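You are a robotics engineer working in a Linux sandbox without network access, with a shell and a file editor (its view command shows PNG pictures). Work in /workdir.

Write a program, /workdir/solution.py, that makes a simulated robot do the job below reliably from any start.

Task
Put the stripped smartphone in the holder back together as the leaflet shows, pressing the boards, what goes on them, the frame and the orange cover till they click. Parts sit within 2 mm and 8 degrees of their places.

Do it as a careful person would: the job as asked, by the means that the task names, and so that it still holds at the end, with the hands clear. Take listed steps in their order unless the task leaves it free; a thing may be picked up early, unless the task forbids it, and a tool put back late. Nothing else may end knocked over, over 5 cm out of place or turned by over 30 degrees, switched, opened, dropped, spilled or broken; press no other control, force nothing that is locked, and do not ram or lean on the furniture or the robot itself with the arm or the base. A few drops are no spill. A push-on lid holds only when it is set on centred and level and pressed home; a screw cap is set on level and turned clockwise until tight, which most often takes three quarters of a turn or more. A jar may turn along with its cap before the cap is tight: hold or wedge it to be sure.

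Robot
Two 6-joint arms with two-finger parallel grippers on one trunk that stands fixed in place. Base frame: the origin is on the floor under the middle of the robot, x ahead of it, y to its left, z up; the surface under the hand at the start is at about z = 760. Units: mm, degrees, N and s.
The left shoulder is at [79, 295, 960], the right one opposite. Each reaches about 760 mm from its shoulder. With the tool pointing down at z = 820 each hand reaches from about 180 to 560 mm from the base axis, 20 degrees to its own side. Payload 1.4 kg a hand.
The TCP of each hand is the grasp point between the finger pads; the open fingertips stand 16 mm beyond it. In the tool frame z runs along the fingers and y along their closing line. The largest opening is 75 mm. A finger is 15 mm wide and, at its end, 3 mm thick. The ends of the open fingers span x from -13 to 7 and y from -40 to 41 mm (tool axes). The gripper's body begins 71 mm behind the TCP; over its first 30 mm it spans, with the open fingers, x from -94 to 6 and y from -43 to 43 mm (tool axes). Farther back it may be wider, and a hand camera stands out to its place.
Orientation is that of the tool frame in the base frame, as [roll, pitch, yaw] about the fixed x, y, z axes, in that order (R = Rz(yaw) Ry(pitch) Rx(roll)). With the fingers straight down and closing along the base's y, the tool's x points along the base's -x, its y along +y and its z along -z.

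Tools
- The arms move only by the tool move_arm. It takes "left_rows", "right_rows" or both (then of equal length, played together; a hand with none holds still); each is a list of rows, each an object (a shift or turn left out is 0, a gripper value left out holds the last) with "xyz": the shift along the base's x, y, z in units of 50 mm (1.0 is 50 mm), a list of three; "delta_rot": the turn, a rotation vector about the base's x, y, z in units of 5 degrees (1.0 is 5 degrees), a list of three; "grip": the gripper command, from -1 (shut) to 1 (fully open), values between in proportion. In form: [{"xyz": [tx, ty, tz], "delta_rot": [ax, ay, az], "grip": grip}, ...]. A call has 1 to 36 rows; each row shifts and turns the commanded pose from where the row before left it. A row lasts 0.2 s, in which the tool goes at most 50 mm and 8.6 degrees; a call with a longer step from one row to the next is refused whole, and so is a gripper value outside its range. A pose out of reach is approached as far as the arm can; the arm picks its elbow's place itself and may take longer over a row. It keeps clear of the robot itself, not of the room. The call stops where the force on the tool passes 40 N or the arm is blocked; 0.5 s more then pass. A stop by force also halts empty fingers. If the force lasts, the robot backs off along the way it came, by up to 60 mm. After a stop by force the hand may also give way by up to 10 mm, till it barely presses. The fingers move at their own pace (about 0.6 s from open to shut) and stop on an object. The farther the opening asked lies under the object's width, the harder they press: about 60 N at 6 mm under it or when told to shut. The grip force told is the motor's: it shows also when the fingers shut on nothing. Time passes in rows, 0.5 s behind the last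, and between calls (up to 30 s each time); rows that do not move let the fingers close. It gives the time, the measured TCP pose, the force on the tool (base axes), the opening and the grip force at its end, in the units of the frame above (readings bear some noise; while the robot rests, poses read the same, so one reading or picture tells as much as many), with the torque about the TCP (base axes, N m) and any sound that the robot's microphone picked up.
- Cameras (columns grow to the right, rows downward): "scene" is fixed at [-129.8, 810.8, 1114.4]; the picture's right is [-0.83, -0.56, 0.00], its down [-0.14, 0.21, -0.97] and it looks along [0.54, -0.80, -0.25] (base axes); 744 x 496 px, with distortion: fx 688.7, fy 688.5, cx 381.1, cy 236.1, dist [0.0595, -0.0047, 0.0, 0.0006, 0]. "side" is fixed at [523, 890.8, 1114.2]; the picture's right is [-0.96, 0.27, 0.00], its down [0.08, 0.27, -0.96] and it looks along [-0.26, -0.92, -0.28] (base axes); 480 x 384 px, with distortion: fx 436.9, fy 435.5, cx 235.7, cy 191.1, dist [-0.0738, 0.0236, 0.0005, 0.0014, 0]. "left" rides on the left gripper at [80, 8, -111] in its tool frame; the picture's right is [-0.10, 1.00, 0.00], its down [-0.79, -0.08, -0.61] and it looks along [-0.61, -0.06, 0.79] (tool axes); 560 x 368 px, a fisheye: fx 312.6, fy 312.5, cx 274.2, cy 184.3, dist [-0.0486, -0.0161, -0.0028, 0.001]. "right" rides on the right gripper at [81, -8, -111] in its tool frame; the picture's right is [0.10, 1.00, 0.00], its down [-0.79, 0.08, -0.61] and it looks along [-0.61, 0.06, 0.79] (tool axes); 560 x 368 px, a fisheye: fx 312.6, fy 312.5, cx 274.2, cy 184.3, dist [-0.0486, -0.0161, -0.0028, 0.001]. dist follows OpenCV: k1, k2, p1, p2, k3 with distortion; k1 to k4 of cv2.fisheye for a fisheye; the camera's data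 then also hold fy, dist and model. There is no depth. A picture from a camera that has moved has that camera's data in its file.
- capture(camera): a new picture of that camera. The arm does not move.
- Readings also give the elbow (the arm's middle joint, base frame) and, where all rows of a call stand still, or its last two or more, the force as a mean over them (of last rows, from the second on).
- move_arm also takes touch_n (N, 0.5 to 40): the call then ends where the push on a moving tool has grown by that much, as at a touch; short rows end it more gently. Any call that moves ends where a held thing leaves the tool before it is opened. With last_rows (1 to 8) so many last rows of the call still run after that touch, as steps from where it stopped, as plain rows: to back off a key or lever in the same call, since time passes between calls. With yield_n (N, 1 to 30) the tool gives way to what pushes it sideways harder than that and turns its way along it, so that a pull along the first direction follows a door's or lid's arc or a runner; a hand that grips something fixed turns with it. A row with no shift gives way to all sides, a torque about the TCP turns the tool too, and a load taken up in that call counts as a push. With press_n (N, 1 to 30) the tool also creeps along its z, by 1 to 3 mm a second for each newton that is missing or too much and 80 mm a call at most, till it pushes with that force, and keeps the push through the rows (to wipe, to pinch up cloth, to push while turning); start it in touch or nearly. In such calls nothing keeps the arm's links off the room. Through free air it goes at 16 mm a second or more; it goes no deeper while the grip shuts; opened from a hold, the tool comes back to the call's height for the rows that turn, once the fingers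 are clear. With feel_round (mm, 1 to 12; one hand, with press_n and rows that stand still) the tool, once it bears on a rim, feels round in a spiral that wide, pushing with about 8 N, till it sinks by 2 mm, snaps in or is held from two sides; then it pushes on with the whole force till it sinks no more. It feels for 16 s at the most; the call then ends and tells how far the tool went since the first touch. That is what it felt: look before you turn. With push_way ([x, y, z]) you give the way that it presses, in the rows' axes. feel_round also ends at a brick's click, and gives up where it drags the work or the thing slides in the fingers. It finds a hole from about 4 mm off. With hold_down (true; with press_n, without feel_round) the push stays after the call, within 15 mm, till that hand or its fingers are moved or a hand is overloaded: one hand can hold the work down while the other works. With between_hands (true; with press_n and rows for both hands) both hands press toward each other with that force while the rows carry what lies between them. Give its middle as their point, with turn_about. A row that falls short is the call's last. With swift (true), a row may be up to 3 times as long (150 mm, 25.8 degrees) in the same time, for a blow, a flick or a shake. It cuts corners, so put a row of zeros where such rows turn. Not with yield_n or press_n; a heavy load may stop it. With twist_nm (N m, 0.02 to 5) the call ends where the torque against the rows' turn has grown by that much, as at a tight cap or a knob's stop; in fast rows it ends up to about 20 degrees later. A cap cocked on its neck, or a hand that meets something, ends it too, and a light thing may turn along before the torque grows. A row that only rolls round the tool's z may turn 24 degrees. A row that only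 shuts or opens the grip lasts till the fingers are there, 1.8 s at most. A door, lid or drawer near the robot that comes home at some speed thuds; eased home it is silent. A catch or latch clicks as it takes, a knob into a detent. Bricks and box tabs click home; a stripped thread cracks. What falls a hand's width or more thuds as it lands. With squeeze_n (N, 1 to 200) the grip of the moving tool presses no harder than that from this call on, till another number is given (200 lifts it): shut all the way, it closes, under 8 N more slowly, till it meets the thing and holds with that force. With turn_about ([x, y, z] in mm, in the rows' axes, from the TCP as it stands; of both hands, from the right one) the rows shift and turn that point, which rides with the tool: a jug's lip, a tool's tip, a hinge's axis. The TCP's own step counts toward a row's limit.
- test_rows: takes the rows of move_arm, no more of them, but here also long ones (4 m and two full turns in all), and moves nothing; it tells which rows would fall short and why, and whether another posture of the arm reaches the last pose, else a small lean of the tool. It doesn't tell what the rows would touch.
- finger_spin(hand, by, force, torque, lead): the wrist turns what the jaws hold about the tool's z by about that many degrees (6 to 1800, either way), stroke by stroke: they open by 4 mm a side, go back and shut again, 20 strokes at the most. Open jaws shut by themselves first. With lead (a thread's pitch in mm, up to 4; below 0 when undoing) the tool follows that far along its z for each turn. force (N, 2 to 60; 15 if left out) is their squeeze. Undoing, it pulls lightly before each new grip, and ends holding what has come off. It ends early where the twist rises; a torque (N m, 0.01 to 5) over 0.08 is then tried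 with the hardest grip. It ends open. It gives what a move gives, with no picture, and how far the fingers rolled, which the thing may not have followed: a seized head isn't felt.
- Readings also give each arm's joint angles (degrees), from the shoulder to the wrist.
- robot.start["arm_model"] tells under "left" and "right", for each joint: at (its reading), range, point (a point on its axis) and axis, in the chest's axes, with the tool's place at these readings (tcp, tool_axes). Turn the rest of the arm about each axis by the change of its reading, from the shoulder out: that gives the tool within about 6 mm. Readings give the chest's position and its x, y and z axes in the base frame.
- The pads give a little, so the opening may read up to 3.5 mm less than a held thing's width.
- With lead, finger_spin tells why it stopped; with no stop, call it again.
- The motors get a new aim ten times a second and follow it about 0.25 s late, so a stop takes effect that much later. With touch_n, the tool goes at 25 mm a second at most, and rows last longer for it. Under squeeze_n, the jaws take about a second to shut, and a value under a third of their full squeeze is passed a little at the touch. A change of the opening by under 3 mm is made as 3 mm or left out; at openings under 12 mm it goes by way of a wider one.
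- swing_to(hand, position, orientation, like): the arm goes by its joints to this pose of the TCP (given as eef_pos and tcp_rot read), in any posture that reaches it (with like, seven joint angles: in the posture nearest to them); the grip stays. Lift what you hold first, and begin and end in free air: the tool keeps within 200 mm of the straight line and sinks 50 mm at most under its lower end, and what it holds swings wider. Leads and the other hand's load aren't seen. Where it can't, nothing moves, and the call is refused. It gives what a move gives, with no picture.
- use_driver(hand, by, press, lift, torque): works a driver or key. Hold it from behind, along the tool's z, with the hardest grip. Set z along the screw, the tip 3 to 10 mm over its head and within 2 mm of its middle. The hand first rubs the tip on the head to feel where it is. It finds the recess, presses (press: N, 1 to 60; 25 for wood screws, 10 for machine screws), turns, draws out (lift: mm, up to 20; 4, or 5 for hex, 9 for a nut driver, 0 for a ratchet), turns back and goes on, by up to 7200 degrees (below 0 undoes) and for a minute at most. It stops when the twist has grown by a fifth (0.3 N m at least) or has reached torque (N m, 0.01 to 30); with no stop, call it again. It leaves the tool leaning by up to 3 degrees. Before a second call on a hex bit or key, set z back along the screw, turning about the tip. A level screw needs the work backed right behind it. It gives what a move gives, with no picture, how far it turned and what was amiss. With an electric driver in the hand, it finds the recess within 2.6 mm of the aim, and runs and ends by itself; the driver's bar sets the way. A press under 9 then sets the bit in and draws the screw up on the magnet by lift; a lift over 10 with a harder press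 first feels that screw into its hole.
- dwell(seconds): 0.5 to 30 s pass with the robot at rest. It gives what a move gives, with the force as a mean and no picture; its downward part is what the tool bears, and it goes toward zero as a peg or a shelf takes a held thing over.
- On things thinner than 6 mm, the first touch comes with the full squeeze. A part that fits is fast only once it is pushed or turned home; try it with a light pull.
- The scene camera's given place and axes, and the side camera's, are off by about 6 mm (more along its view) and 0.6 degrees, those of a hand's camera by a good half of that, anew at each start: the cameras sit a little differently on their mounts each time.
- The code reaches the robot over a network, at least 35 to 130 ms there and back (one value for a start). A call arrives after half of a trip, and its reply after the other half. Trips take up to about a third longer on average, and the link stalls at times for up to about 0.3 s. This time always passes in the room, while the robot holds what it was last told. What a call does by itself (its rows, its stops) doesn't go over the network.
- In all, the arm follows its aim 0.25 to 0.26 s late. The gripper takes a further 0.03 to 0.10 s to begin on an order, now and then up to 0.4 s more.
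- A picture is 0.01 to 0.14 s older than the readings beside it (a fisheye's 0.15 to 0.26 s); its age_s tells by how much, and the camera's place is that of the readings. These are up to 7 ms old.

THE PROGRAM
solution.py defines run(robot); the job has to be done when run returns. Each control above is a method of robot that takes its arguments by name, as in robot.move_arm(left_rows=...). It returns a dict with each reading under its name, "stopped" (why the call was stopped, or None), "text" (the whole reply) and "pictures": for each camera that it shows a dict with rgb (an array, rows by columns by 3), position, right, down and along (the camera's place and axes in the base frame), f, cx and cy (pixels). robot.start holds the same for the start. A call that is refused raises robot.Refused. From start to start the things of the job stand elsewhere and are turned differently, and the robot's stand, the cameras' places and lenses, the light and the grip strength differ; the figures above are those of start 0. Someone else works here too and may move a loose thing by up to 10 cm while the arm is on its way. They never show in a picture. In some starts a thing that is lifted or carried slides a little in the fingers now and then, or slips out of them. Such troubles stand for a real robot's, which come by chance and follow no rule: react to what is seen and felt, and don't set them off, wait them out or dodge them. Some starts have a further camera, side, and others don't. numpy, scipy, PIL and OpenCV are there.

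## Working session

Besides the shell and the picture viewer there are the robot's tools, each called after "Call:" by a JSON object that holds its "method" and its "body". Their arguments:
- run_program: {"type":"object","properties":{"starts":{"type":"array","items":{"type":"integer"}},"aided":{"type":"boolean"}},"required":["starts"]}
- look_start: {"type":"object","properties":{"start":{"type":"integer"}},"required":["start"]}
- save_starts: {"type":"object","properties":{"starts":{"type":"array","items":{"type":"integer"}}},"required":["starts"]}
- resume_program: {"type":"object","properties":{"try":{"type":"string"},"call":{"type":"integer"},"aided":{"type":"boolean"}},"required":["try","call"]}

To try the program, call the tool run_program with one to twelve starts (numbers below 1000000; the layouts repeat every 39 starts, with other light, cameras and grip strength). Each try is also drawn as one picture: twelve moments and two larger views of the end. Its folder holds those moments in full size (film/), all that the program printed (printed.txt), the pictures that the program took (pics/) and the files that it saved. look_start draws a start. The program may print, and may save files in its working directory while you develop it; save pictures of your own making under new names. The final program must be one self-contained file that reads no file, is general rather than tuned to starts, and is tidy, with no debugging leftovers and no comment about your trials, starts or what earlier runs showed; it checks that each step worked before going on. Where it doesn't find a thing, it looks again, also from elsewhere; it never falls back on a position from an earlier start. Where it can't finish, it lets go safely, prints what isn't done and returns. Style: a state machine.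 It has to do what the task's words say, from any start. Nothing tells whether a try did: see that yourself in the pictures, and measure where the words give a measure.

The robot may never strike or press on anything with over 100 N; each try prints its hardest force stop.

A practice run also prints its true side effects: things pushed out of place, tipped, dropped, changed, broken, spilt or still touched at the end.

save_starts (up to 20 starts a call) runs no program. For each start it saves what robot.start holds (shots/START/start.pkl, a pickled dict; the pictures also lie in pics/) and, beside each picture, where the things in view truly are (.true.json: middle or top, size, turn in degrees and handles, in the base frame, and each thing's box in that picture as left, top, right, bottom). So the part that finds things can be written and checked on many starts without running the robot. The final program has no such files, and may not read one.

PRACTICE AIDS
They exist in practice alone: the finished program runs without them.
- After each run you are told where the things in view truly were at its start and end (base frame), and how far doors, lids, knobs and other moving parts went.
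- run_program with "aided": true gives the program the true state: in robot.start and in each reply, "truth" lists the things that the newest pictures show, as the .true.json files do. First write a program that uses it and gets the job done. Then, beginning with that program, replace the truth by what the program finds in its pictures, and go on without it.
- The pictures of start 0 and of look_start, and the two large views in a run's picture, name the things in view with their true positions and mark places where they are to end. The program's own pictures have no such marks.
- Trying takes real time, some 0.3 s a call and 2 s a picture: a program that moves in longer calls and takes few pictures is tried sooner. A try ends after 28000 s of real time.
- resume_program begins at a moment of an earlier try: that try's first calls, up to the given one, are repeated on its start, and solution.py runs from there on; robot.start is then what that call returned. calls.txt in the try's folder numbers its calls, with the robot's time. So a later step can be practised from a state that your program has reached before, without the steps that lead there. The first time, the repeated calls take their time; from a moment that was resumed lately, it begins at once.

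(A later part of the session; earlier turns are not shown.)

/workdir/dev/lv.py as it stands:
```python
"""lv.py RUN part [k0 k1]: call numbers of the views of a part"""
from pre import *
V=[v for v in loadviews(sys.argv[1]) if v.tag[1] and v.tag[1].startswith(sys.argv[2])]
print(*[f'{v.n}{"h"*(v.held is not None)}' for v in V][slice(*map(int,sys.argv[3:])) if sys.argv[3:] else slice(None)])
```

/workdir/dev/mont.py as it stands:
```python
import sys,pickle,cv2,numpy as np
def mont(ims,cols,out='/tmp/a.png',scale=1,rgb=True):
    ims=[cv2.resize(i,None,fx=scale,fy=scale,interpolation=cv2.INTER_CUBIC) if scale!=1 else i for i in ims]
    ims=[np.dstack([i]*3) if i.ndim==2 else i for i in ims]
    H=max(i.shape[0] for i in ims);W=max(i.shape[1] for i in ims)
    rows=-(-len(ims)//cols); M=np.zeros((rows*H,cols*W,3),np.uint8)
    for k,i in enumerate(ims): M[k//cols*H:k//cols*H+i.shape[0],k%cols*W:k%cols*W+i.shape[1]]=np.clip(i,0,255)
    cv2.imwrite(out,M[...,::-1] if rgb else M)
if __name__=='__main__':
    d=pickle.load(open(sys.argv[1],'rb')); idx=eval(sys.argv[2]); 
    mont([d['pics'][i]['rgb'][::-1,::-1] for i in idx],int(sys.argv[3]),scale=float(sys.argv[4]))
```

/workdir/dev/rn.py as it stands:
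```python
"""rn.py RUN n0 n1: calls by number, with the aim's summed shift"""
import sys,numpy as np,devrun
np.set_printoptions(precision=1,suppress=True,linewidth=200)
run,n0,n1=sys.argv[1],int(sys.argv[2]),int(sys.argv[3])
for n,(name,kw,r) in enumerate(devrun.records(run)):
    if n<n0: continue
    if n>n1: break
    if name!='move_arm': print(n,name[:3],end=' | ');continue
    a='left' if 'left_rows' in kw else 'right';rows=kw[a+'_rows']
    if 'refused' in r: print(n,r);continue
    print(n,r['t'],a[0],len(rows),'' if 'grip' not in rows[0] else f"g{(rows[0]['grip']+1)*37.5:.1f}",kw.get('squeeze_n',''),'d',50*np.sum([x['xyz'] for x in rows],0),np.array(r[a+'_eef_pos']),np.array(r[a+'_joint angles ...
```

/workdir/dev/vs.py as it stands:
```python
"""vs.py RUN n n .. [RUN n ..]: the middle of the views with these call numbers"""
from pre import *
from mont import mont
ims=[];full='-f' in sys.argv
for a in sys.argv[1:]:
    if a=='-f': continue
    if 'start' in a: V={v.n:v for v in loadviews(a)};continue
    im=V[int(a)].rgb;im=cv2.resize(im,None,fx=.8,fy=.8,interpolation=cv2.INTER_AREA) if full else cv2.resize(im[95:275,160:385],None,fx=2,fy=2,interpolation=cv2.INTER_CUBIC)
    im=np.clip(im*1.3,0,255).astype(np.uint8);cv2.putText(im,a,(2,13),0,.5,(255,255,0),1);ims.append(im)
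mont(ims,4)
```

View /tmp/a.png

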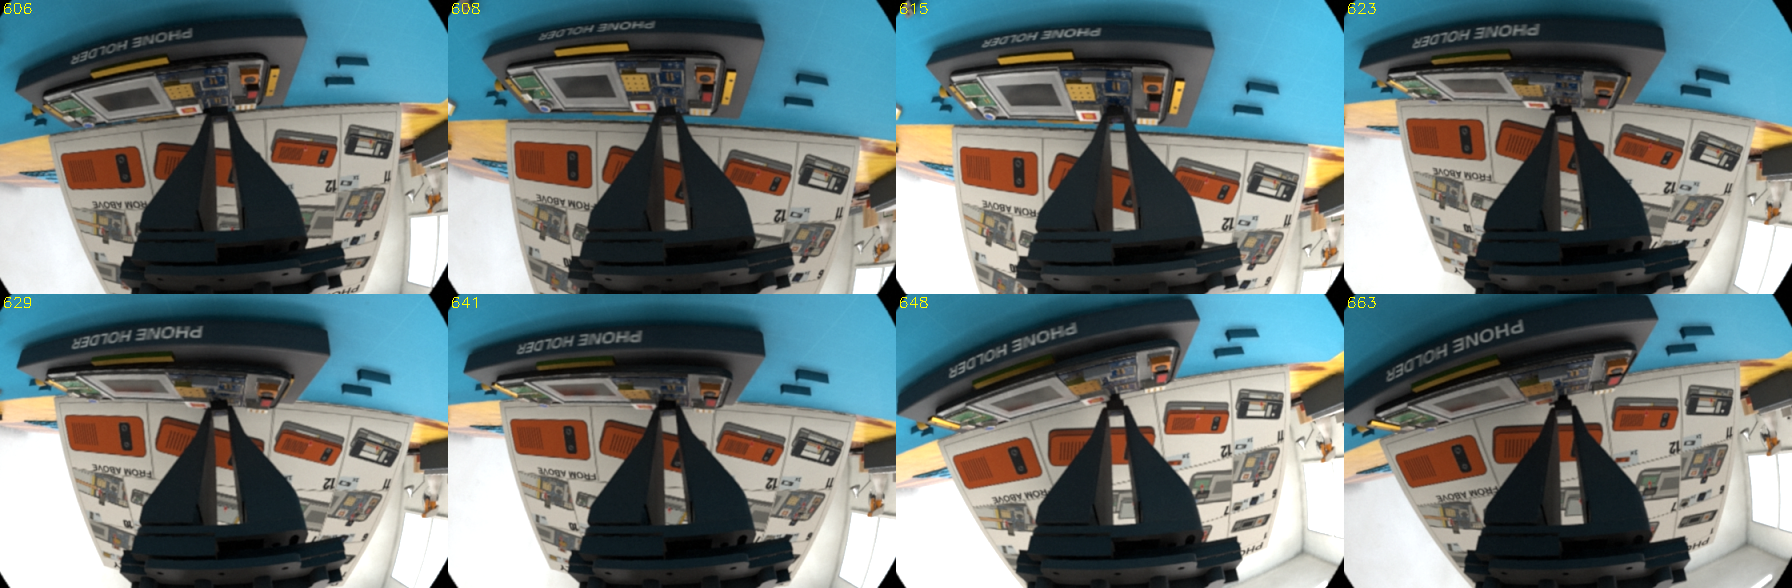

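```bash
cd /workdir/dev; cat src/20_shapes.py; cat src/25_parts.py
```

```text
# ---------------------------------------------------------------- edge models
# An edge model has a row for each sample point: place, direction, the way into the face that it
# bounds, the colour step expected on entering that face (zero: any), and the normals of the two
# faces that meet there.

UP = np.array([0.0, 0.0, 1.0])
ANY = (0, 0, 0)
BLUE, YELLOW, DARK, WOOD = np.array([[45, 130, 160], [200, 160, 40], [65, 65, 68], [150, 115, 50.0]])


def edge(a, b, inward, step=ANY, faces=(UP, UP), gap=2.0, trim=1.0):
    a, b = np.array(a, float), np.array(b, float)
    length = np.linalg.norm(b - a)
    trim = min(trim, length / 3)
    along = np.linspace(trim, length - trim, max(2, round((length - 2 * trim) / gap) + 1))
    rest = np.concatenate([unit(b - a), inward, unit(step), *faces])
    return np.hstack([a + along[:, None] * unit(b - a), np.tile(rest, (len(along), 1))])


def outline(x0, x1, y0, y1, z, step=ANY, gap=2.0, trim=1.0):
    """The four edges of a level rectangle."""
    more = dict(step=step, gap=gap, trim=trim)
    return np.vstack([edge((x0, y0, z), (x0, y1, z), (1, 0, 0), **more),
                      edge((x1, y0, z), (x1, y1, z), (-1, 0, 0), **more),
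                      edge((x0, y0, z), (x1, y0, z), (0, 1, 0), **more),
                      edge((x0, y1, z), (x1, y1, z), (0, -1, 0), **more)])


def moved(edges, m):
    vectors = edges.reshape(-1, 6, 3).copy()
    vectors[:, [0, 1, 2, 4, 5]] = vectors[:, [0, 1, 2, 4, 5]] @ m[:3, :3].T
    vectors[:, 0] += m[:3, 3]
    return vectors.reshape(-1, 18)


# ---------------------------------------------------------------- the bench
# The mat frame has its origin on the mat under the holder's middle, x away from the robot,
# y along the phone towards its camera end and z up.

TABLE_Z, TABLE_EDGE, STAND_Z = -6.0, -220.0, 6.8
MAT = (-190.2, 79.9, -330.8, 330.8)
JAWS = [(30.9, 35.95, -21.25, 21.25), (-35.95, -30.9, -21.25, 21.25),
        (-16.3, 16.3, 71.5, 76.53), (-16.3, 16.3, -76.53, -71.5)]
JAW_Z = 19.3
HOLDER = (39.92, 88.0, 15.58)
FLOOR_Z = 19.5
TRAVEL_Z = 68.0
MAT_HEIGHT = 760 - TABLE_Z       # over the floor, roughly
STAND_FRONT, STAND_TOP, PILLAR = 167.0, 855.0, 85.0     # the robot's stand and the radius of a shoulder on it
LEAFLET_FOOT, LEAFLET_NORMAL, LEAFLET_SPAN = np.array([83.0, 0, -3]), np.array([-0.866, 0, 0.5]), (-170, 260)
HOLDER_CORNERS = np.array([[x * sx, y * sy, z] for sx, sy in itertools.product((-1, 1), (-1, -0.3, 0.3, 1))
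                           for x, y, z in ((41, 89, 0), (41, 89, 16), (36, 77, 22))])
KNOB_CORNERS = np.array(list(itertools.product((-10, 10), (-112, -88), (0, 19))), float)
BENCH_AREA, WOOD_AREA = ((shift(z=TABLE_Z), (x, 200, -450, 450)) for x in (TABLE_EDGE, -30))
MAT_AREA, HOLDER_AREA = (np.eye(4), MAT), (shift(z=FLOOR_Z), (-34, 34, -76, 76))
LEAFLET_AREAS = [(shift(LEAFLET_FOOT[0]) @ turn("y", -tilt), (-2, 400, LEAFLET_SPAN[0] - 4, LEAFLET_SPAN[1] + 4)) for tilt in (0, 60)]


def bench_edges():
    x, y, z = HOLDER
    x0, x1, y0, y1 = MAT
    rows = [outline(*jaw, JAW_Z, YELLOW - DARK, gap=1.5) for jaw in JAWS]
    for inward, a, b in (((-1, 0, 0), (x, -y, z), (x, y, z)), ((0, 1, 0), (-x, -y, z), (x, -y, z)),
                         ((0, -1, 0), (-x, y, z), (x, y, z))):
        rows.append(edge(a, b, inward, DARK - BLUE, (np.array(inward),) * 2, gap=3.0, trim=3.0))
    for inward, a, b, beyond in (((-1, 0, 0), (x1, y0, 0), (x1, y1, 0), WOOD),
                                 ((1, 0, 0), (x0, y0, 0), (x0, y1, 0), DARK),
                                 ((0, 1, 0), (x0, y0, 0), (x1, y0, 0), DARK),
                                 ((0, -1, 0), (x0, y1, 0), (x1, y1, 0), DARK)):
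        rows.append(edge(a, b, inward, BLUE - beyond, gap=7.0, trim=15.0))
    return np.vstack(rows)


BENCH_EDGES = bench_edges()

# ---------------------------------------------------------------- the hand
# In the tool frame the straight side of the fingers faces the camera (+x), and they flare out
# on the other side.

TIP_Z, TIP_HALF, TIP_THICK = 15.9, 6.0, 2.7
TIP = np.array([0, 0, TIP_Z])
FULL_OPENING = 75.0
WRIST, WRIST_LINK = np.array([-44, 0, -166.3]), 74.0      # where the last two axes meet, and how far behind the one before lies
HAND_HULL = np.array([[x, y, z] for x, z, half in ((6, -58, 55), (-94, -60, 55), (-98, -130, 45), (-90, -200, 50),
                                                   (0, -200, 50), (102, -110, 24), (82, -92, 24))
                      for y in (-half, half)])
FINGER_SECTIONS = [(TIP_Z, -TIP_HALF, TIP_THICK), (1, -18, 5.2), (-12.3, -30, 7.5), (-28, -48, 14), (-45, -70, 21),
                   (-60, -90, 23)]      # z, the flared side's x, thickness


def finger_corners(opening, side):
    return np.array([[x, side * (opening / 2 + y), z] for z, back, thick in FINGER_SECTIONS
                     for x in (TIP_HALF, back) for y in (0, thick)])


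def finger_edges(opening):
    rows = []
    for side in (-1, 1):
        inner_tip, outer_tip, knee, root, back_tip, flare = (np.array([
            [5.7, 0, 14.75], [6.06, 2.69, 15.44], [6.18, 7.51, -12.28], [6.26, 21.08, -45], [-6.18, -0.1, 13.95],
            [-30.9, 0.78, -14]]) + [0, opening / 2, 0]) * [1, side, 1]
        front, inner = np.eye(3)[0], np.array([0, -side, 0])
        for a, b, inward, face in ((outer_tip, knee, inner, front), (knee, root, inner, front),
                                   (inner_tip, outer_tip, -UP, front), (inner_tip, back_tip, -UP, inner),
                                   (back_tip, flare, front, inner)):
            rows.append(edge(a, b, inward, (-0.4, -1, -1), (face, face), gap=1.6, trim=1.5))
    return np.vstack(rows)


# ---------------------------------------------------------------- the parts
# A part's frame has its origin under its middle and, once it is seated, the mat frame's axes.

class Paint(enum.Enum):
    """Red, green and blue in the light from above, with the mat as the standard; then how much it shines."""
    RED = (1.17, 0.5, 0.45, 0)
    AMBER = (1.3, 0.85, 0.5, 0.3)
    ORANGE = (1.43, 0.72, 0.38, 0)
    YELLOW = (1.33, 1.13, 0.53, 0)
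    GREEN = (0.53, 0.77, 0.57, 0.9)
    BLUE = (0.55, 0.68, 1.0, 0.3)
    NAVY = (0.6, 0.66, 0.76, 0.9)
    BLACK = (0.39, 0.39, 0.42, 0.4)
    GLASS = (0.47, 0.45, 0.44, 1)
    GREY = (0.62, 0.64, 0.67, 0)
    MESH = (0.77, 0.74, 0.68, 0.25)
    WHITE = (1.52, 1.5, 1.42, 0)
    STEEL = (1.02, 1.0, 0.95, 0.5)
    SILVER = (1.55, 1.52, 1.45, 0.9)
    GOLD = (1.4, 1.17, 0.6, 1)

    @property
    def rgb(self):
        return np.array(self.value[:3])


@dataclass
class Shape:
    """A block, a disc or a flat patch on a part; one without paint is a hole."""
    size: tuple
    z: tuple
    paint: Paint
    at: tuple = (0.0, 0.0)
    corner: float = 0.0
    solid: bool = True

    def covers(self, points, margin=0.0):
        beyond = np.abs(points[:, :2] - self.at) - np.array(self.size) / 2 + self.corner
        return np.linalg.norm(np.maximum(beyond, 0), axis=1) + np.minimum(beyond.max(1), 0) < self.corner + margin

    def rim(self, gap):
        """Points round its outline, and their outward normals."""
        flat, points, normals = np.array(self.size) / 2 - self.corner, [], []
        trim = 0 if self.corner else 0.9
        for normal in np.array([[1, 0], [0, 1], [-1, 0], [0, -1]]):
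            across = normal[::-1] * [-1, 1]
            out, half = abs(flat @ normal), abs(flat @ across)
            if half > trim:
                for along in np.linspace(trim - half, half - trim, max(2, int(2 * half / gap))):
                    points.append((out + self.corner) * normal + along * across)
                    normals.append(normal)
            count = math.ceil(self.corner * math.pi / 2 / gap)
            for angle in (np.arange(count) + 0.5) * math.pi / 2 / max(count, 1):
                normals.append(normal * math.cos(angle) + across * math.sin(angle))
                points.append(out * normal + half * across + self.corner * normals[-1])
        return np.array(points) + self.at, np.column_stack([normals, np.zeros(len(normals))])

    def faces(self):
        """Its faces' outlines and normals, the top last."""
        corners = np.array([(1, 1), (-1, 1), (-1, -1), (1, -1), (1, 1)]) * (np.array(self.size) / 2 - self.corner) + self.at
        ring = []
        for quarter, (a, b) in enumerate(zip(corners, corners[1:])):
            angles = (quarter + np.linspace(0, 1, 4 if self.corner else 1)[::-1]) * math.pi / 2
            arc = (a + self.corner * np.column_stack([np.cos(angles), np.sin(angles)]))[::-1]
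            count = math.ceil(np.linalg.norm(b - a) / 20)
            ring += [*arc[:-1], *(arc[-1] + (b - a) * i / count for i in range(count))]
        low, high = (np.column_stack([ring, np.full(len(ring), z)]) for z in self.z)
        for i in range(len(ring)) if self.solid else ():
            yield np.array([low[i - 1], low[i], high[i], high[i - 1]]), unit(np.cross(low[i] - low[i - 1], UP))
        if self.solid:
            yield low, -UP
        yield high, UP


def patch(size, z, paint, at=(0.0, 0.0), corner=0.0):
    return Shape(size, (z, z), paint, at, corner, False)


def spot(width, z, paint, at=(0.0, 0.0)):
    return patch((width, width), z, paint, at, width / 2)


def socket(size, at, board):
    """The low wall round a seat on a board."""
    return [Shape((size[0] + 2.5, size[1] + 2.5), (2, 3.1), Paint.STEEL, at), patch(size, 2.85, board, at)]


@dataclass
class Grip:
    """Two opposite faces: their normal's axis, their middle, how far apart and how long and high they are."""
    axis: int
    middle: tuple
    width: float
    length: float
    z: tuple
    floor: float        # the fingers stay this far over the part's underside at its seat
    cost: float = 0.0
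    squeeze: float = 45.0
    seats: bool = True      # or it only serves to lay the part down elsewhere


class Guide(enum.Enum):
    """What leads a part into its seat; the value is the way to draw its low corner, outwards or inwards."""
    POCKET = 1
    NOTHING = 0
    LID = -1


class Part:
    """A part with its seat (on the phone or on a board), the height of the rim round that, and where to press it."""

    def __init__(self, name, shapes, seat, symmetry, rim, grips=None, floor=0.0, on=None, guide=Guide.POCKET,
                 clicks=True, press=(0, 0, 0), on_stand=False, thin=False, slack=2.6):
        self.name, self.shapes, self.symmetry, self.on, self.clicks = name, shapes, symmetry, on, clicks
        self.seat, self.rim, self.guide, self.on_stand = shift(*seat), rim, guide, on_stand
        self.press_at, self.press_opening = np.array(press[:2], float), press[2]
        solids = [shape for shape in shapes if shape.solid]
        self.half = np.max([np.abs(s.at) + np.array(s.size) / 2 for s in solids], axis=0)
        self.height = max(s.z[1] for s in solids)
        self.radius = math.hypot(*self.half)
        self.small, self.long, self.shell = self.radius < 12, max(self.half) > 30, self.radius > 60
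        self.tumbles, self.near_square = self.radius < 17, symmetry == 2 and np.ptp(self.half) < 0.6
        self.shortfall = guide.value * np.minimum(slack, 0.52 * self.half)      # of its low corner, as it is set down
        self.thin = thin        # it doesn't stand out of the fingers far enough to be pressed home in them
        self.middle = np.array([0, 0, self.height / 2])
        self.corners = np.array(list(itertools.product(*zip(-self.half, self.half), (0, self.height))))
        self.skirt = np.array([[*point, min(self.height, 3)] for point in Shape(2 * self.half, (0, 0), None).rim(1.5)[0]])
        self.stand = np.array([[*-np.maximum(self.half - 2.5, 3), -STAND_Z], [*np.maximum(self.half - 2.5, 3), -0.5]])
        self.stand_corners = np.array(list(itertools.product(*self.stand.T)))
        self.blocks = np.array([[[*(s.at + k * np.array(s.size) / 2), z] for k, z in zip((-1, 1), s.z)] for s in solids])
        self.grips = grips or [Grip(axis, (0, 0), 2 * self.half[axis], 2 * self.half[1 - axis], (0, self.height), floor)
                               for axis in (0, 1) if 2 * self.half[axis] < FULL_OPENING - 10]
        self.edges = np.vstack([rows for shape in shapes for rows in self.edges_of(shape)])
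        outlines, normals, self.paints = zip(*((*face, shape.paint) for shape in shapes for face in shape.faces()))
        self.points, self.normals = np.vstack(outlines), np.array(normals)
        self.starts = np.cumsum([0, *map(len, outlines)])       # where each face's outline begins among the points
        self.looks = np.array([paint.value if paint else (0, 0, 0, 0) for paint in self.paints])

    def edges_of(self, shape):
        points, outward = shape.rim(1.2 if self.radius < 20 else 2.0)
        below = [s.paint for s in self.shapes[:self.shapes.index(shape)] if s.covers(np.array([shape.at]))[0]]
        step = unit(shape.paint.rgb - below[-1].rgb) if below and shape.paint and below[-1] else ANY
        each = np.ones((len(points), 1))
        along = np.cross(UP, outward)
        body, facing = shape.solid and shape.z[0] == 0, outward - 0.25 * UP
        yield np.hstack([points, each * shape.z[1], along, -outward, each * step, each * UP, facing if body else each * UP])
        if body:
            yield np.hstack([points, each * shape.z[0], along, each * UP, each * ANY, facing, facing])
            yield np.hstack([points, each * shape.z[0], along, -outward, each * ANY, each * -UP, each * -UP])

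    def edges_from(self, eye):
        """The edges that the part itself doesn't hide from a place in its frame."""
        points = self.edges[:, None, :3]
        way = unit(eye - points) + 1e-9
        inset = np.array([0.5, 0.5, 0.3])
        a, b = (self.blocks[:, 0] + inset - points) / way, (self.blocks[:, 1] - inset - points) / way
        hidden = np.maximum(np.minimum(a, b).max(2), 0.6) < np.maximum(a, b).min(2)
        return self.edges[~hidden.any(1)]

    def turns(self):
        """The turns about its z that leave it as it is."""
        return [turn("z", 360 * i / self.symmetry) for i in range(self.symmetry)]

    def facings(self, odd):
        """The rotations that lay it upright each way round or, if it can tumble and odd ones are wanted, on any face."""
        if not self.speck(odd):
            return [turn("z", angle) for angle in range(0, 360 // self.symmetry, 90 if np.ptp(self.half) < 5 else 180)]
        return [np.eye(4)] + ([turn("x", 90), turn("x", 180)] + [turn("y", 90)] * (self.symmetry < 4 and self.small)) * odd

    def speck(self, odd):
        """Whether its outline tells too little of its bearing."""
        return self.small or self.tumbles and odd


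def make_parts():
    """The parts in the leaflet's order."""
    p = Paint
    loose = dict(rim=2.1, floor=3.0, clicks=False)
    logic = Part("logic board", [
        Shape((50, 34.5), (0, 2), p.NAVY), *socket((13.1, 15.2), (13.15, -7.85), p.NAVY),
        *socket((15.2, 14.2), (-11.5, -6.7), p.NAVY), *socket((10.2, 10.2), (12.0, 10.7), p.NAVY),
        *socket((12.2, 12.2), (-12.5, 10.2), p.NAVY),
        *[Shape((3.5, 12.05), (2, 6.55), p.STEEL, (x, 0.1)) for x in (-23.27, 23.27)]],
        (0, 30.7, FLOOR_Z), 1, 2.1, on_stand=True,
        grips=[Grip(0, (0, 0.1), 50, 12, (2, 6.5), 3.0)] + [Grip(1, (x, 0.1), 12, 3.5, (2, 6.5), 3.4, 3) for x in (-23.3, 23.3)])
    charging = Part("charging board", [
        Shape((28.1, 21.3), (0, 2), p.GREEN), *socket((12.2, 18.3), (-7.02, -0.36), p.GREEN),
        Shape((8.9, 6.85), (2, 5.55), p.SILVER, (6.15, -7.9))],
        (-5.6, -53.5, FLOOR_Z), 1, 2.1, on_stand=True, press=(-1, 2, 0),
        grips=[Grip(0, (6.15, -7.9), 9, 7, (2, 5.5), 3.3), Grip(1, (6.15, -7.9), 7, 9, (2, 5.5), 2.7)])
    return [
        Part("headphone module", [Shape((7.9, 12.9), (0, 5.7), p.WHITE),
                                  *[patch((5.85, 1.55), 5.9, p.GOLD, (0, y)) for y in (-3.63, 0, 3.63)]],
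             (17, 57.8, FLOOR_Z), 2, **loose),
        Part("selfie camera", [Shape((9.1, 9.1), (0, 5.0), p.AMBER), spot(5.85, 5.25, p.GLASS)],
             (-17, 59.5, FLOOR_Z), 4, **loose),
        Part("earpiece", [Shape((13.95, 6.95), (0, 4.95), p.BLACK), patch((11.4, 4.9), 5.15, p.RED)],
             (0, 61, FLOOR_Z), 2, **loose),
        Part("vibration motor", [Shape((9.85, 9.85), (0, 5.1), p.SILVER, corner=4.925), spot(6.6, 5.25, p.BLUE)],
             (17.5, -55.5, FLOOR_Z), 12, **loose),
        charging, logic,
        Part("sim reader", [Shape((13.1, 15.1), (0, 3.7), p.WHITE), patch((7.9, 8.9), 3.9, p.RED),
                            patch((4.7, 5.3), 3.95, p.GOLD)],
             (13.15, -7.85, 2), 2, 1.6, floor=2.1, on=logic, on_stand=True, thin=True),
        Part("shield can", [Shape((15.0, 14.05), (0, 3.7), p.GOLD)],
             (-11.6, -8.2, 2), 2, 1.6, floor=2.1, on=logic, on_stand=True, thin=True),
        Part("wide camera", [Shape((10, 10), (0, 5.85), p.BLACK), spot(5.8, 6.5, p.BLUE), spot(2.8, 6.5, p.GLASS)],
             (12.0, 10.7, 2), 4, 1.6, floor=2.8, on=logic),
        Part("main camera", [Shape((11.9, 11.9), (0, 6.75), p.SILVER), spot(9.65, 7.15, p.GLASS)],
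             (-12.5, 10.2, 2), 4, 1.6, floor=3.4, on=logic),
        Part("loudspeaker", [Shape((11.9, 18), (0, 5.2), p.GREY), patch((8.5, 13.3), 5.6, p.MESH)],
             (-6.7, -0.6, 2), 2, 1.6, floor=2.8, on=charging),
        Part("battery", [Shape((48, 52), (0, 5.85), p.WHITE), patch((48, 4.4), 5.9, p.YELLOW, (0, 23.8))],
             (0, -15.1, FLOOR_Z), 1, **loose),
        Part("link strip", [Shape((7.2, 60.2), (4.3, 5.27), p.AMBER),
                            *[Shape((6.3, 5.1), (0, 5.55), p.SILVER, (0, y)) for y in (-33.33, 33.33)]],
             (1.4, -14.7, FLOOR_Z + 2), 2, 1.6, guide=Guide.NOTHING, press=(0, 0, 64),
             thin=True, grips=[Grip(0, (0, 0), 7, 30, (4.3, 5.3), floor, cost, 20) for floor, cost in ((1.8, 0), (3.2, 4))]),
        Part("connector clip", [Shape((18.6, 9.1), (1.4, 2.35), p.STEEL),
                                *[Shape((5.6, 8.9), (0, 3.6), p.STEEL, (x, 0)) for x in (-12.1, 12.1)],
                                *[spot(1.85, 3.7, p.BLACK, (x, 0)) for x in (-12.0, 12.0)]],
             (1.4, -11.7, 5.7), 2, 0.8, floor=1.0, on=logic, guide=Guide.NOTHING, on_stand=True),
        Part("mid frame", [Shape((55.6, 137), (0, 10.5), p.GREY, corner=7.2), patch((53, 53.9), 10.5, None, (0, -14.95)),
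                           patch((36.6, 13.4), 10.7, p.WHITE, (0, 23.66)), spot(10.7, 10.5, None, (-12.5, 40.75)),
                           spot(8.7, 10.5, None, (12.1, 41.25))],
             (0, 0, FLOOR_Z), 1, 4.0, press=(0, -13, 66), slack=1.5,
             grips=[Grip(0, (0, 0), 55.6, 137, (0, 10.5), 4.0), Grip(1, (0, 40.25), 56.5, 20, (9, 10.5), 4.0, 6, seats=False)]),
        Part("rear cover", [Shape((59.05, 140), (0, 10.3), p.ORANGE, corner=9.3),
                            patch((41.9, 17.9), 10.7, p.BLACK, (0, 40.73), 5.2)],
             (0, 0, FLOOR_Z + 1), 1, 7.0, floor=4.0, guide=Guide.LID, press=(0, 0, 40), slack=1.9)]
```

```bash
cd /workdir/dev; python lv.py 033_start209 batt | cut -c1-400;  python lv.py 033_start209 loud | cut -c1-200; ./lg 033_start209 "INSERT battery" 40 | cut -c1-200; python lv.py 033_start231 shie | cut -c1-400; ./lg 033_start231 "INSERT shield" 60 | cut -c1-200
```

```text
619 624 627 629h 632h 634h 646h 661h 667h 672h 678h 681h 685h 690h 696h 700h 704h 711h 715h 718h 724h 735 739 743 745h 748h 750h 755h 764h 769h 777h 781h 789h 793h 798h 808h 814h 820h 826h 836 839 844 846h 849h 852h 857h 862h 867h 873h 877h 882h 888h 894h 901h 906h 910h 920h 925h 930h 934h 942h 953 956 960 962h 965h 967h 972h 978h 983h 986h 993h 997h 1002h 1009h 1012h 1016h 1018h 1026h 1029h 1038h
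578 581 584 586h 589h 592h 595h 609h 612h 1718 1720 1722 1724 1726 1728 1730 1732 1734 1736 1738 1744 1755 1766 1773 1784 1793 1795 1797 1799 1801 1803 1805 1807 1809 1811 1814 1825 1826 1837 1839 185
== INSERT battery t 873.7
 q [38.32 41.71 83.43 51.32 89.92 -50.92]
 held share 0.78 like 0.43 [-0.04 -0.14 0.23 -0.1 -0.11 0. ]
 landed 10 [0.77 0.46 5.38] -> [0.22 0.18 2.57] yaw 0.1
 dragged 0 [-1.66 -1.13 -0.18 0.84 1.47 2.63 4.42]
 dragged 1 [-0.71 -0.02 1.36 1.96 3.37]
 cornered [1. 1.] [2.71 0.4 1.42] yaw 0.2
 lift short 5.75 7.1
 lift short 5.32 7.1
 held share 0.49 like 0.43 [0. 0.03 -0.09 0.26 -0.11 -0.13]
 landed 3 [0.58 0.4 4.2 ] -> [-0.19 0.14 0.01] yaw -0.0
 dragged 1 [-1.02 2.28]
 dragged 0 [2.31]
 cornered [1. -1.] [2.17 1. 0.6 ] yaw -0.3
 level [4.12 -1.09 1.42 0.66 0.18 0.07]
 held share 0.61 like 0.42 [0.32 -1.68 -0.15 -4.77 0.52 0.22]
 settled 0.17
 landed 3 [-0.27 -0.31 3.89] -> [-1. 0.72 -0.3 ] yaw 0.3
 dragged 0 [3.62]
 dragged 1 [0.7 2.9]
 cornered [-1. 1.] [3.17 0.36 0.09] yaw 0.3
 held share 0.61 like 0.44 [0.04 -0.1 0.13 -0.35 0.06 0.02]
 landed 2 [0.12 0.54 3.85] -> [-0.31 1.12 -0.15] yaw -0.0
 dragged 1 [-3.07 -1.52 4.38]
 dragged 0 [1.8]
 cornered [-1. -1.] [-0.3 3.62 0.07] yaw -0.5
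 held share 0.61 like 0.46 [0.02 0.04 -0.05 -0.05 -0.06 0.03]
 settled 0.14
 landed 1 [-0.04 -0.37 3.99] -> [-0.25 -1.09 -0.3 ] yaw -0.2
 dragged 0 [3.08]
 slid 1 [3.28] [5.92 3.28]
== LAY_DOWN battery t 966.2
 opened 9.8 0.0 [-0.11 -0.01 -0.1 ] {'snap': 7, 'pop': 0}
== PLAN battery t 983.5
 hold ('right', 0, 90, 0) -4.8 (0, 0) False
== PICK battery t 983.5
 spot 1.4 [-0.4 0.8 0. 0. 0. 7.02]
 near share 0.81 like 0.46 [-0.07 -0.09 -0. -0. 0. 0.07]
 near share 0.81 like 0.45 [-0.43 -0.5 0. -0.01 -0. -0.09]
 at grasp 3 [-0.48 -0.4 0.16 0.18 0.23 0.06] [48.45 40.12 95.01 41.77 89.98 49.24]
535 538 546 548h 550 552h 555h 561h 564h 582h 585h 591h 600h 613h 616h 621 623 625 636 638 640 649 651 654 657 668 675 686 691 702 707 709 712 716 726 728h 731h 734h 738h 750h 753h 759h 771h 776h 783h 787h 795h 803h 812h 822h 828h 838h 846h 854 857 863 865h 873 875h 882 884h 887 889h 892h 898h 903h 915h 920h 925h 932h 936h 943h 952h 960h 970h 976h 979h 985h 997h 1005h 1013 1015 1021 1023h 1026 102
== INSERT shield can t 741.0
 q [31.26 61.68 52.03 31.61 107.79 29.09]
 held share 0.81 like 0.20 [0.06 -0. -0.11 0.27 0.68 -0.18]
 settled 0.02
 landed 1 [-0.56 0.01 4.23] -> [-0.32 -0.49 -0.3 ] yaw 0.1
 dragged 0 [0.24 1.05 1.37 1.67 2.62 2.92 3.68]
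 dragged 1 [-1.54 -1.06 -0.3 0.5 0.94 1.76 2.18 2.5 ]
 cornered [-1. 1.] [-1.62 -1.96 -0.1 ] yaw 0.1
 held share 0.82 like 0.16 [0.02 0. 0. 0.18 -0.12 -0.11]
 landed 4 [-1.14 -0.58 3. ] -> [2.45 -2.51 -0.07] yaw -0.2
 landed 3 [-2.28 1.06 2.74] -> [-0.24 -0.87 2.62] yaw -0.1
 dragged 1 [1. 3.11]
 dragged 0 [0.25 0.47 0.66 0.96 1.18 2.04 2.34 3.2 ]
 cornered [-1. -1.] [-0.92 1.08 0.35] yaw -0.9
 level [1.45 -1.39 0.37 0.87 -0.84 0.2 ]
 opened 8.65 0.1 [-0.08 -1.29 0.08] {'snap': 3, 'pop': 0}
== CHECK shield can t 809.3
 fits [0.53 0.89 0.5 0.56 0.43] [-1.65 -2.11 1.62 -0.55 -0.54 -0.64]
 sight shield can score 0.89 [-1.65 -2.11 1.62 -0.55 -0.54 -0.64]
== RUB shield can t 814.9
 rubbed [0.75 1. ] [1.19 3.73 -1.05]
== CHECK shield can t 829.5
 fits [0.41 0.9 0.76 0.63 0.33] [0.95 -3.31 1.67 -3.34 -0.72 0.02]
 sight shield can score 0.90 [0.95 -3.31 1.67 -3.34 -0.72 0.02]
== RUB shield can t 834.5
 rubbed [-0.28 1. ] [-0.67 1.91 -1.99]
 rubbed [-0.28 1. ] [-0.83 3.03 -1.99]
 rubbed [-0.28 1. ] [-0.7 3.57 -1.68]
== CHECK shield can t 846.9
 fits [0.38 0.96 0.97 0.54 0.09] [2.03 -3.62 1.3 -0.74 -0.19 2.16]
 sight shield can score 0.97 [2.03 -3.62 1.3 -0.74 -0.19 2.16]
== PLAN shield can t 851.9
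 hold ('right', 1, 0, 4) 1.0 (0, 0) False
== PICK shield can t 851.9
 spot on holder 0.75 0.75 [0.56 -0.17 -0.18 -0.4 -1.21 -0.34]
 near share 0.80 like 0.60 [-0.07 0.05 0. 0.82 0.32 0.13]
 near share 0.77 like 0.54 [0.14 0.07 -0. 0.02 -0. 0.78]
 off the grasp 10 [-2.44 1.82 -2.06]
 near share 0.80 like 0.56 [-0.09 -0.04 0. -0.02 0. -0.84]
 near share 0.85 like 0.55 [-0.24 0.02 0.01 0.02 -0.01 1.21]
 off the grasp 10 [-0.56 -0.96 -2.04]
 near share 0.86 like 0.60 [0.71 -0.09 -0.01 -0.03 0.01 -1.89]
 near share 0.87 like 0.57 [-0.32 0.25 0.01 0. -0. 0.35]
 off the grasp 10 [2.26 -0.11 5.1 ]
 at grasp 10 [-4.86 -0.3 -2.54 -0.36 -0.39 0.31] [34.16 63.67 49.64 28.54 109.42 25.59]
 missed -14.05 37.7 None
== RECOVER shield can t 915.9
== CHECK shield can t 917.7
 fits [0.44 0.9 0.93 0.9 0.27] [2.35 -3.7 1.29 0.31 -0.66 1.85]
 sight shield can score 0.93 [2.35 -3.7 1.29 0.31 -0.66 1.85]
== PLAN shield can t 923.3
 hold ('left', 1, 0, 4) 1.8 (0, 0) False
== PICK shield can t 923.3
 spot on holder 0.9 0.76 [0.5 0.32 -0.3 1.12 -0.08 1.31]
 near share 0.86 like 0.63 [0.37 -0.23 0. -1.43 -0.41 -0.01]
 near share 0.86 like 0.66 [0.13 -0.14 -0. -0.06 0. -3. ]
 at grasp 9 [-0.23 -2.34 0.41 -2.7 0.18 -2.12] [32.38 65.71 47.33 33.1 111.01 31.9 ]
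 held share 0.82 like 0.33 [-0.01 -0.04 -0.19 -0.02 -1.21 0.05]
 shut -1.25 out 2.19 2.1
== INSERT shield can t 951.8
```

```bash
cd /workdir/dev; python vs.py -f 033_start209 612 632 634 646 661 667 672 678 685 696 711 724; cp /tmp/a.png /tmp/b.png; python rn.py 033_start209 635 668 | cut -c1-170; python vs.py -f 033_start231 555 564 582 591 613 621 636 649 709 731 753 783
```

```text
635 879.6 r 3   d [-1.3 -0.6 -3.6] [405.4 -67.9 815.6] [ 38.9  46.1  78.1  56.8  90.7 -50.6] F [-0.7 -0.5 -0.3] w 46.8 40.8  
636 880.8 r 3   d [-0.7  0.1 -2.4] [405.5 -67.  815.5] [ 38.9  46.1  78.1  56.6  90.7 -50.6] F [2.3 1.2 3. ] w 46.8 40.7  
637 881.9 r 3   d [-0.7 -0.5 -2.3] [405.4 -68.  815. ] [ 38.9  46.2  78.1  56.7  90.7 -50.6] F [-1.  -1.4  2.9] w 46.8 40.1  
638 883.1 r 3   d [-0.7  0.1 -2. ] [405.5 -67.5 814.9] [ 38.9  46.2  78.1  56.6  90.7 -50.6] F [0.2 1.7 3.5] w 46.8 40.5  
639 884.3 r 3   d [-0.7 -0.2 -1.9] [405.2 -66.5 814.6] [ 39.1  46.4  77.9  56.8  90.8 -50.6] F [2.  1.6 4.5] w 46.8 40.2  
640 885.5 r 3   d [-0.5 -0.9 -1.6] [405.3 -67.6 814.7] [ 38.9  46.4  77.9  56.9  90.7 -50.6] F [0.2 0.4 4.9] w 46.8 40.2  
641 886.6 r 3   d [-0.6 -0.1 -1.7] [405.4 -67.8 814.5] [ 38.9  46.4  77.9  56.8  90.7 -50.6] F [-1.8  0.3  3.8] w 46.8 40.7  
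642 887.8 r 3   d [-0.6  0.  -1.6] [405.6 -67.7 814.3] [ 38.9  46.6  77.6  57.1  90.7 -50.6] F [0.5 1.6 4.9] w 46.8 40.3  
643 889.0 r 3   d [-0.7  0.  -1.4] [405.2 -67.2 813.9] [ 39.   46.6  77.6  57.1  90.7 -50.6] F [0.3 0.1 5.8] w 46.8 40.4  
644 890.1 r 3   d [-0.4 -0.3 -1.1] [405.2 -67.3 813.9] [ 39.   46.6  77.6  57.1  90.7 -50.6] F [1.  1.3 5.6] w 46.8 40.6  
645 891.9 r 6   d [-0.1  0.1 -8.9] [405.1 -67.9 809.4] [ 38.9  46.9  78.2  56.2  90.8 -50.6] F [-1.2 -0.3  7.5] w 46.8 40.6  
646 cap | 647 893.0 r 2   d [-5.5 -2.8 -6.5] [404.9 -67.5 808.9] [ 39.   46.9  78.3  56.1  90.7 -50.7] F [ 0.   1.1 10.2] w 46.8 40.7  
648 894.0 r 2   d [12.4  2.4  2. ] [405.8 -68.3 808.8] [ 38.9  46.9  78.3  56.   90.9 -50.7] F [-2.  -1.8  8.9] w 46.8 40.2  
649 894.9 r 2   d [5.3 0.9 0.4] [406.3 -68.5 809. ] [ 38.9  46.9  78.3  56.   91.  -50.7] F [-1.7  1.  10. ] w 46.8 40.5  
650 895.9 r 2   d [ 4.8  0.5 -1.1] [407.  -68.9 809. ] [ 38.8  46.9  78.3  55.8  91.2 -50.4] F [-3.4  0.6 10.6] w 46.8 40.3  
651 896.9 r 2   d [ 4.7  0.5 -1.1] [408.  -68.8 808.9] [ 38.8  47.1  78.1  55.9  91.4 -50.5] F [-0.4  2.  12.3] w 46.8 40.6  
652 897.8 r 2   d [ 4.7  0.4 -1.1] [408.5 -69.  808.7] [ 38.8  47.1  78.1  55.7  91.5 -50.3] F [-4.8 -0.3 11. ] w 46.8 40.1  
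653 898.8 r 2   d [ 4.7  0.4 -0.9] [409.5 -68.9 807.8] [ 38.8  47.2  78.2  55.4  91.7 -50.2] F [-2.9  2.1 12.4] w 46.8 40.0  
654 899.8 r 2   d [5.1 0.7 0.5] [411.1 -69.2 807.8] [ 38.7  47.5  77.7  55.5  92.1 -50.1] F [-6.4 -1.4 10.9] w 46.8 40.3  
655 900.8 r 2   d [-26.8   8.1   0.7] [409.2 -65.9 807.8] [ 39.   47.5  77.6  55.6  91.5 -50.2] F [ 0.5  1.1 12. ] w 46.8 41.0  
656 901.7 r 2   d [ 0.7  4.7 -1.6] [409.2 -65.4 807.8] [ 39.1  47.4  77.7  55.4  91.4 -50.4] F [-0.8 -0.4 11.6] w 46.8 40.2  
657 902.7 r 2   d [ 0.5  4.8 -1.5] [408.9 -64.1 807.4] [ 39.2  47.5  77.6  55.4  91.3 -50.5] F [-3.2 -2.7 11.2] w 46.8 40.1  
658 903.7 r 2   d [ 0.6  4.8 -1.5] [408.9 -63.6 807.3] [ 39.3  47.5  77.6  55.4  91.2 -50.6] F [-3.7 -4.  11.5] w 46.8 40.7  
659 904.6 r 2   d [ 0.5  4.9 -1.4] [409.2 -62.3 807.2] [ 39.3  47.6  77.4  55.3  91.  -50.7] F [-2.3 -3.8 11.6] w 46.8 40.8  
660 905.6 r 2   d [ -2.  -18.4   5.5] [410.3 -64.  807.7] [ 39.   47.5  77.4  55.5  91.1 -50.8] F [ 0.4  0.4 10.7] w 46.8 40.1  
661 cap | 662 907.3 r 5   d [-4.4 -8.6 17.5] [409.6 -64.8 809. ] [ 39.   47.5  77.2  55.9  91.1 -50.9] F [0.3 0.5 4.7] w 46.8 40.4  
663 908.7 r 4   d [ 0.1 -0.1  5.8] [408.9 -65.  809.4] [ 38.9  47.4  77.2  56.1  90.7 -50.9] F [-0.1  0.4  2.8] w 46.8 40.9  
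664 910.1 r 4   d [ 0.1 -0.1  5.3] [405.8 -65.2 811.3] [ 39.   47.3  77.   57.1  90.3 -50.9] F [0.  0.4 0.8] w 46.8 40.4  
665 911.4 r 4   d [-1.1  0.4  4. ] [402.1 -65.9 814.6] [ 37.7  43.3  82.6  52.6  86.3 -52. ] F [0.1 0.2 0. ] w 46.8 40.0  
666 912.6 r 3   d [1.8 0.8 0.5] [404.2 -64.1 815. ] [ 37.7  43.3  82.4  52.3  86.3 -52. ] F [-0.5  0.7 -0.1] w 46.8 40.3  
667 cap | 668 914.1 r 3   d [ 1.5 -1.  -2.2] [403.  -66.  809.3] [ 37.6  44.   82.5  52.1  86.4 -52. ] F [ 1.5  0.7 -0.6] w 46.8 40.2  
```

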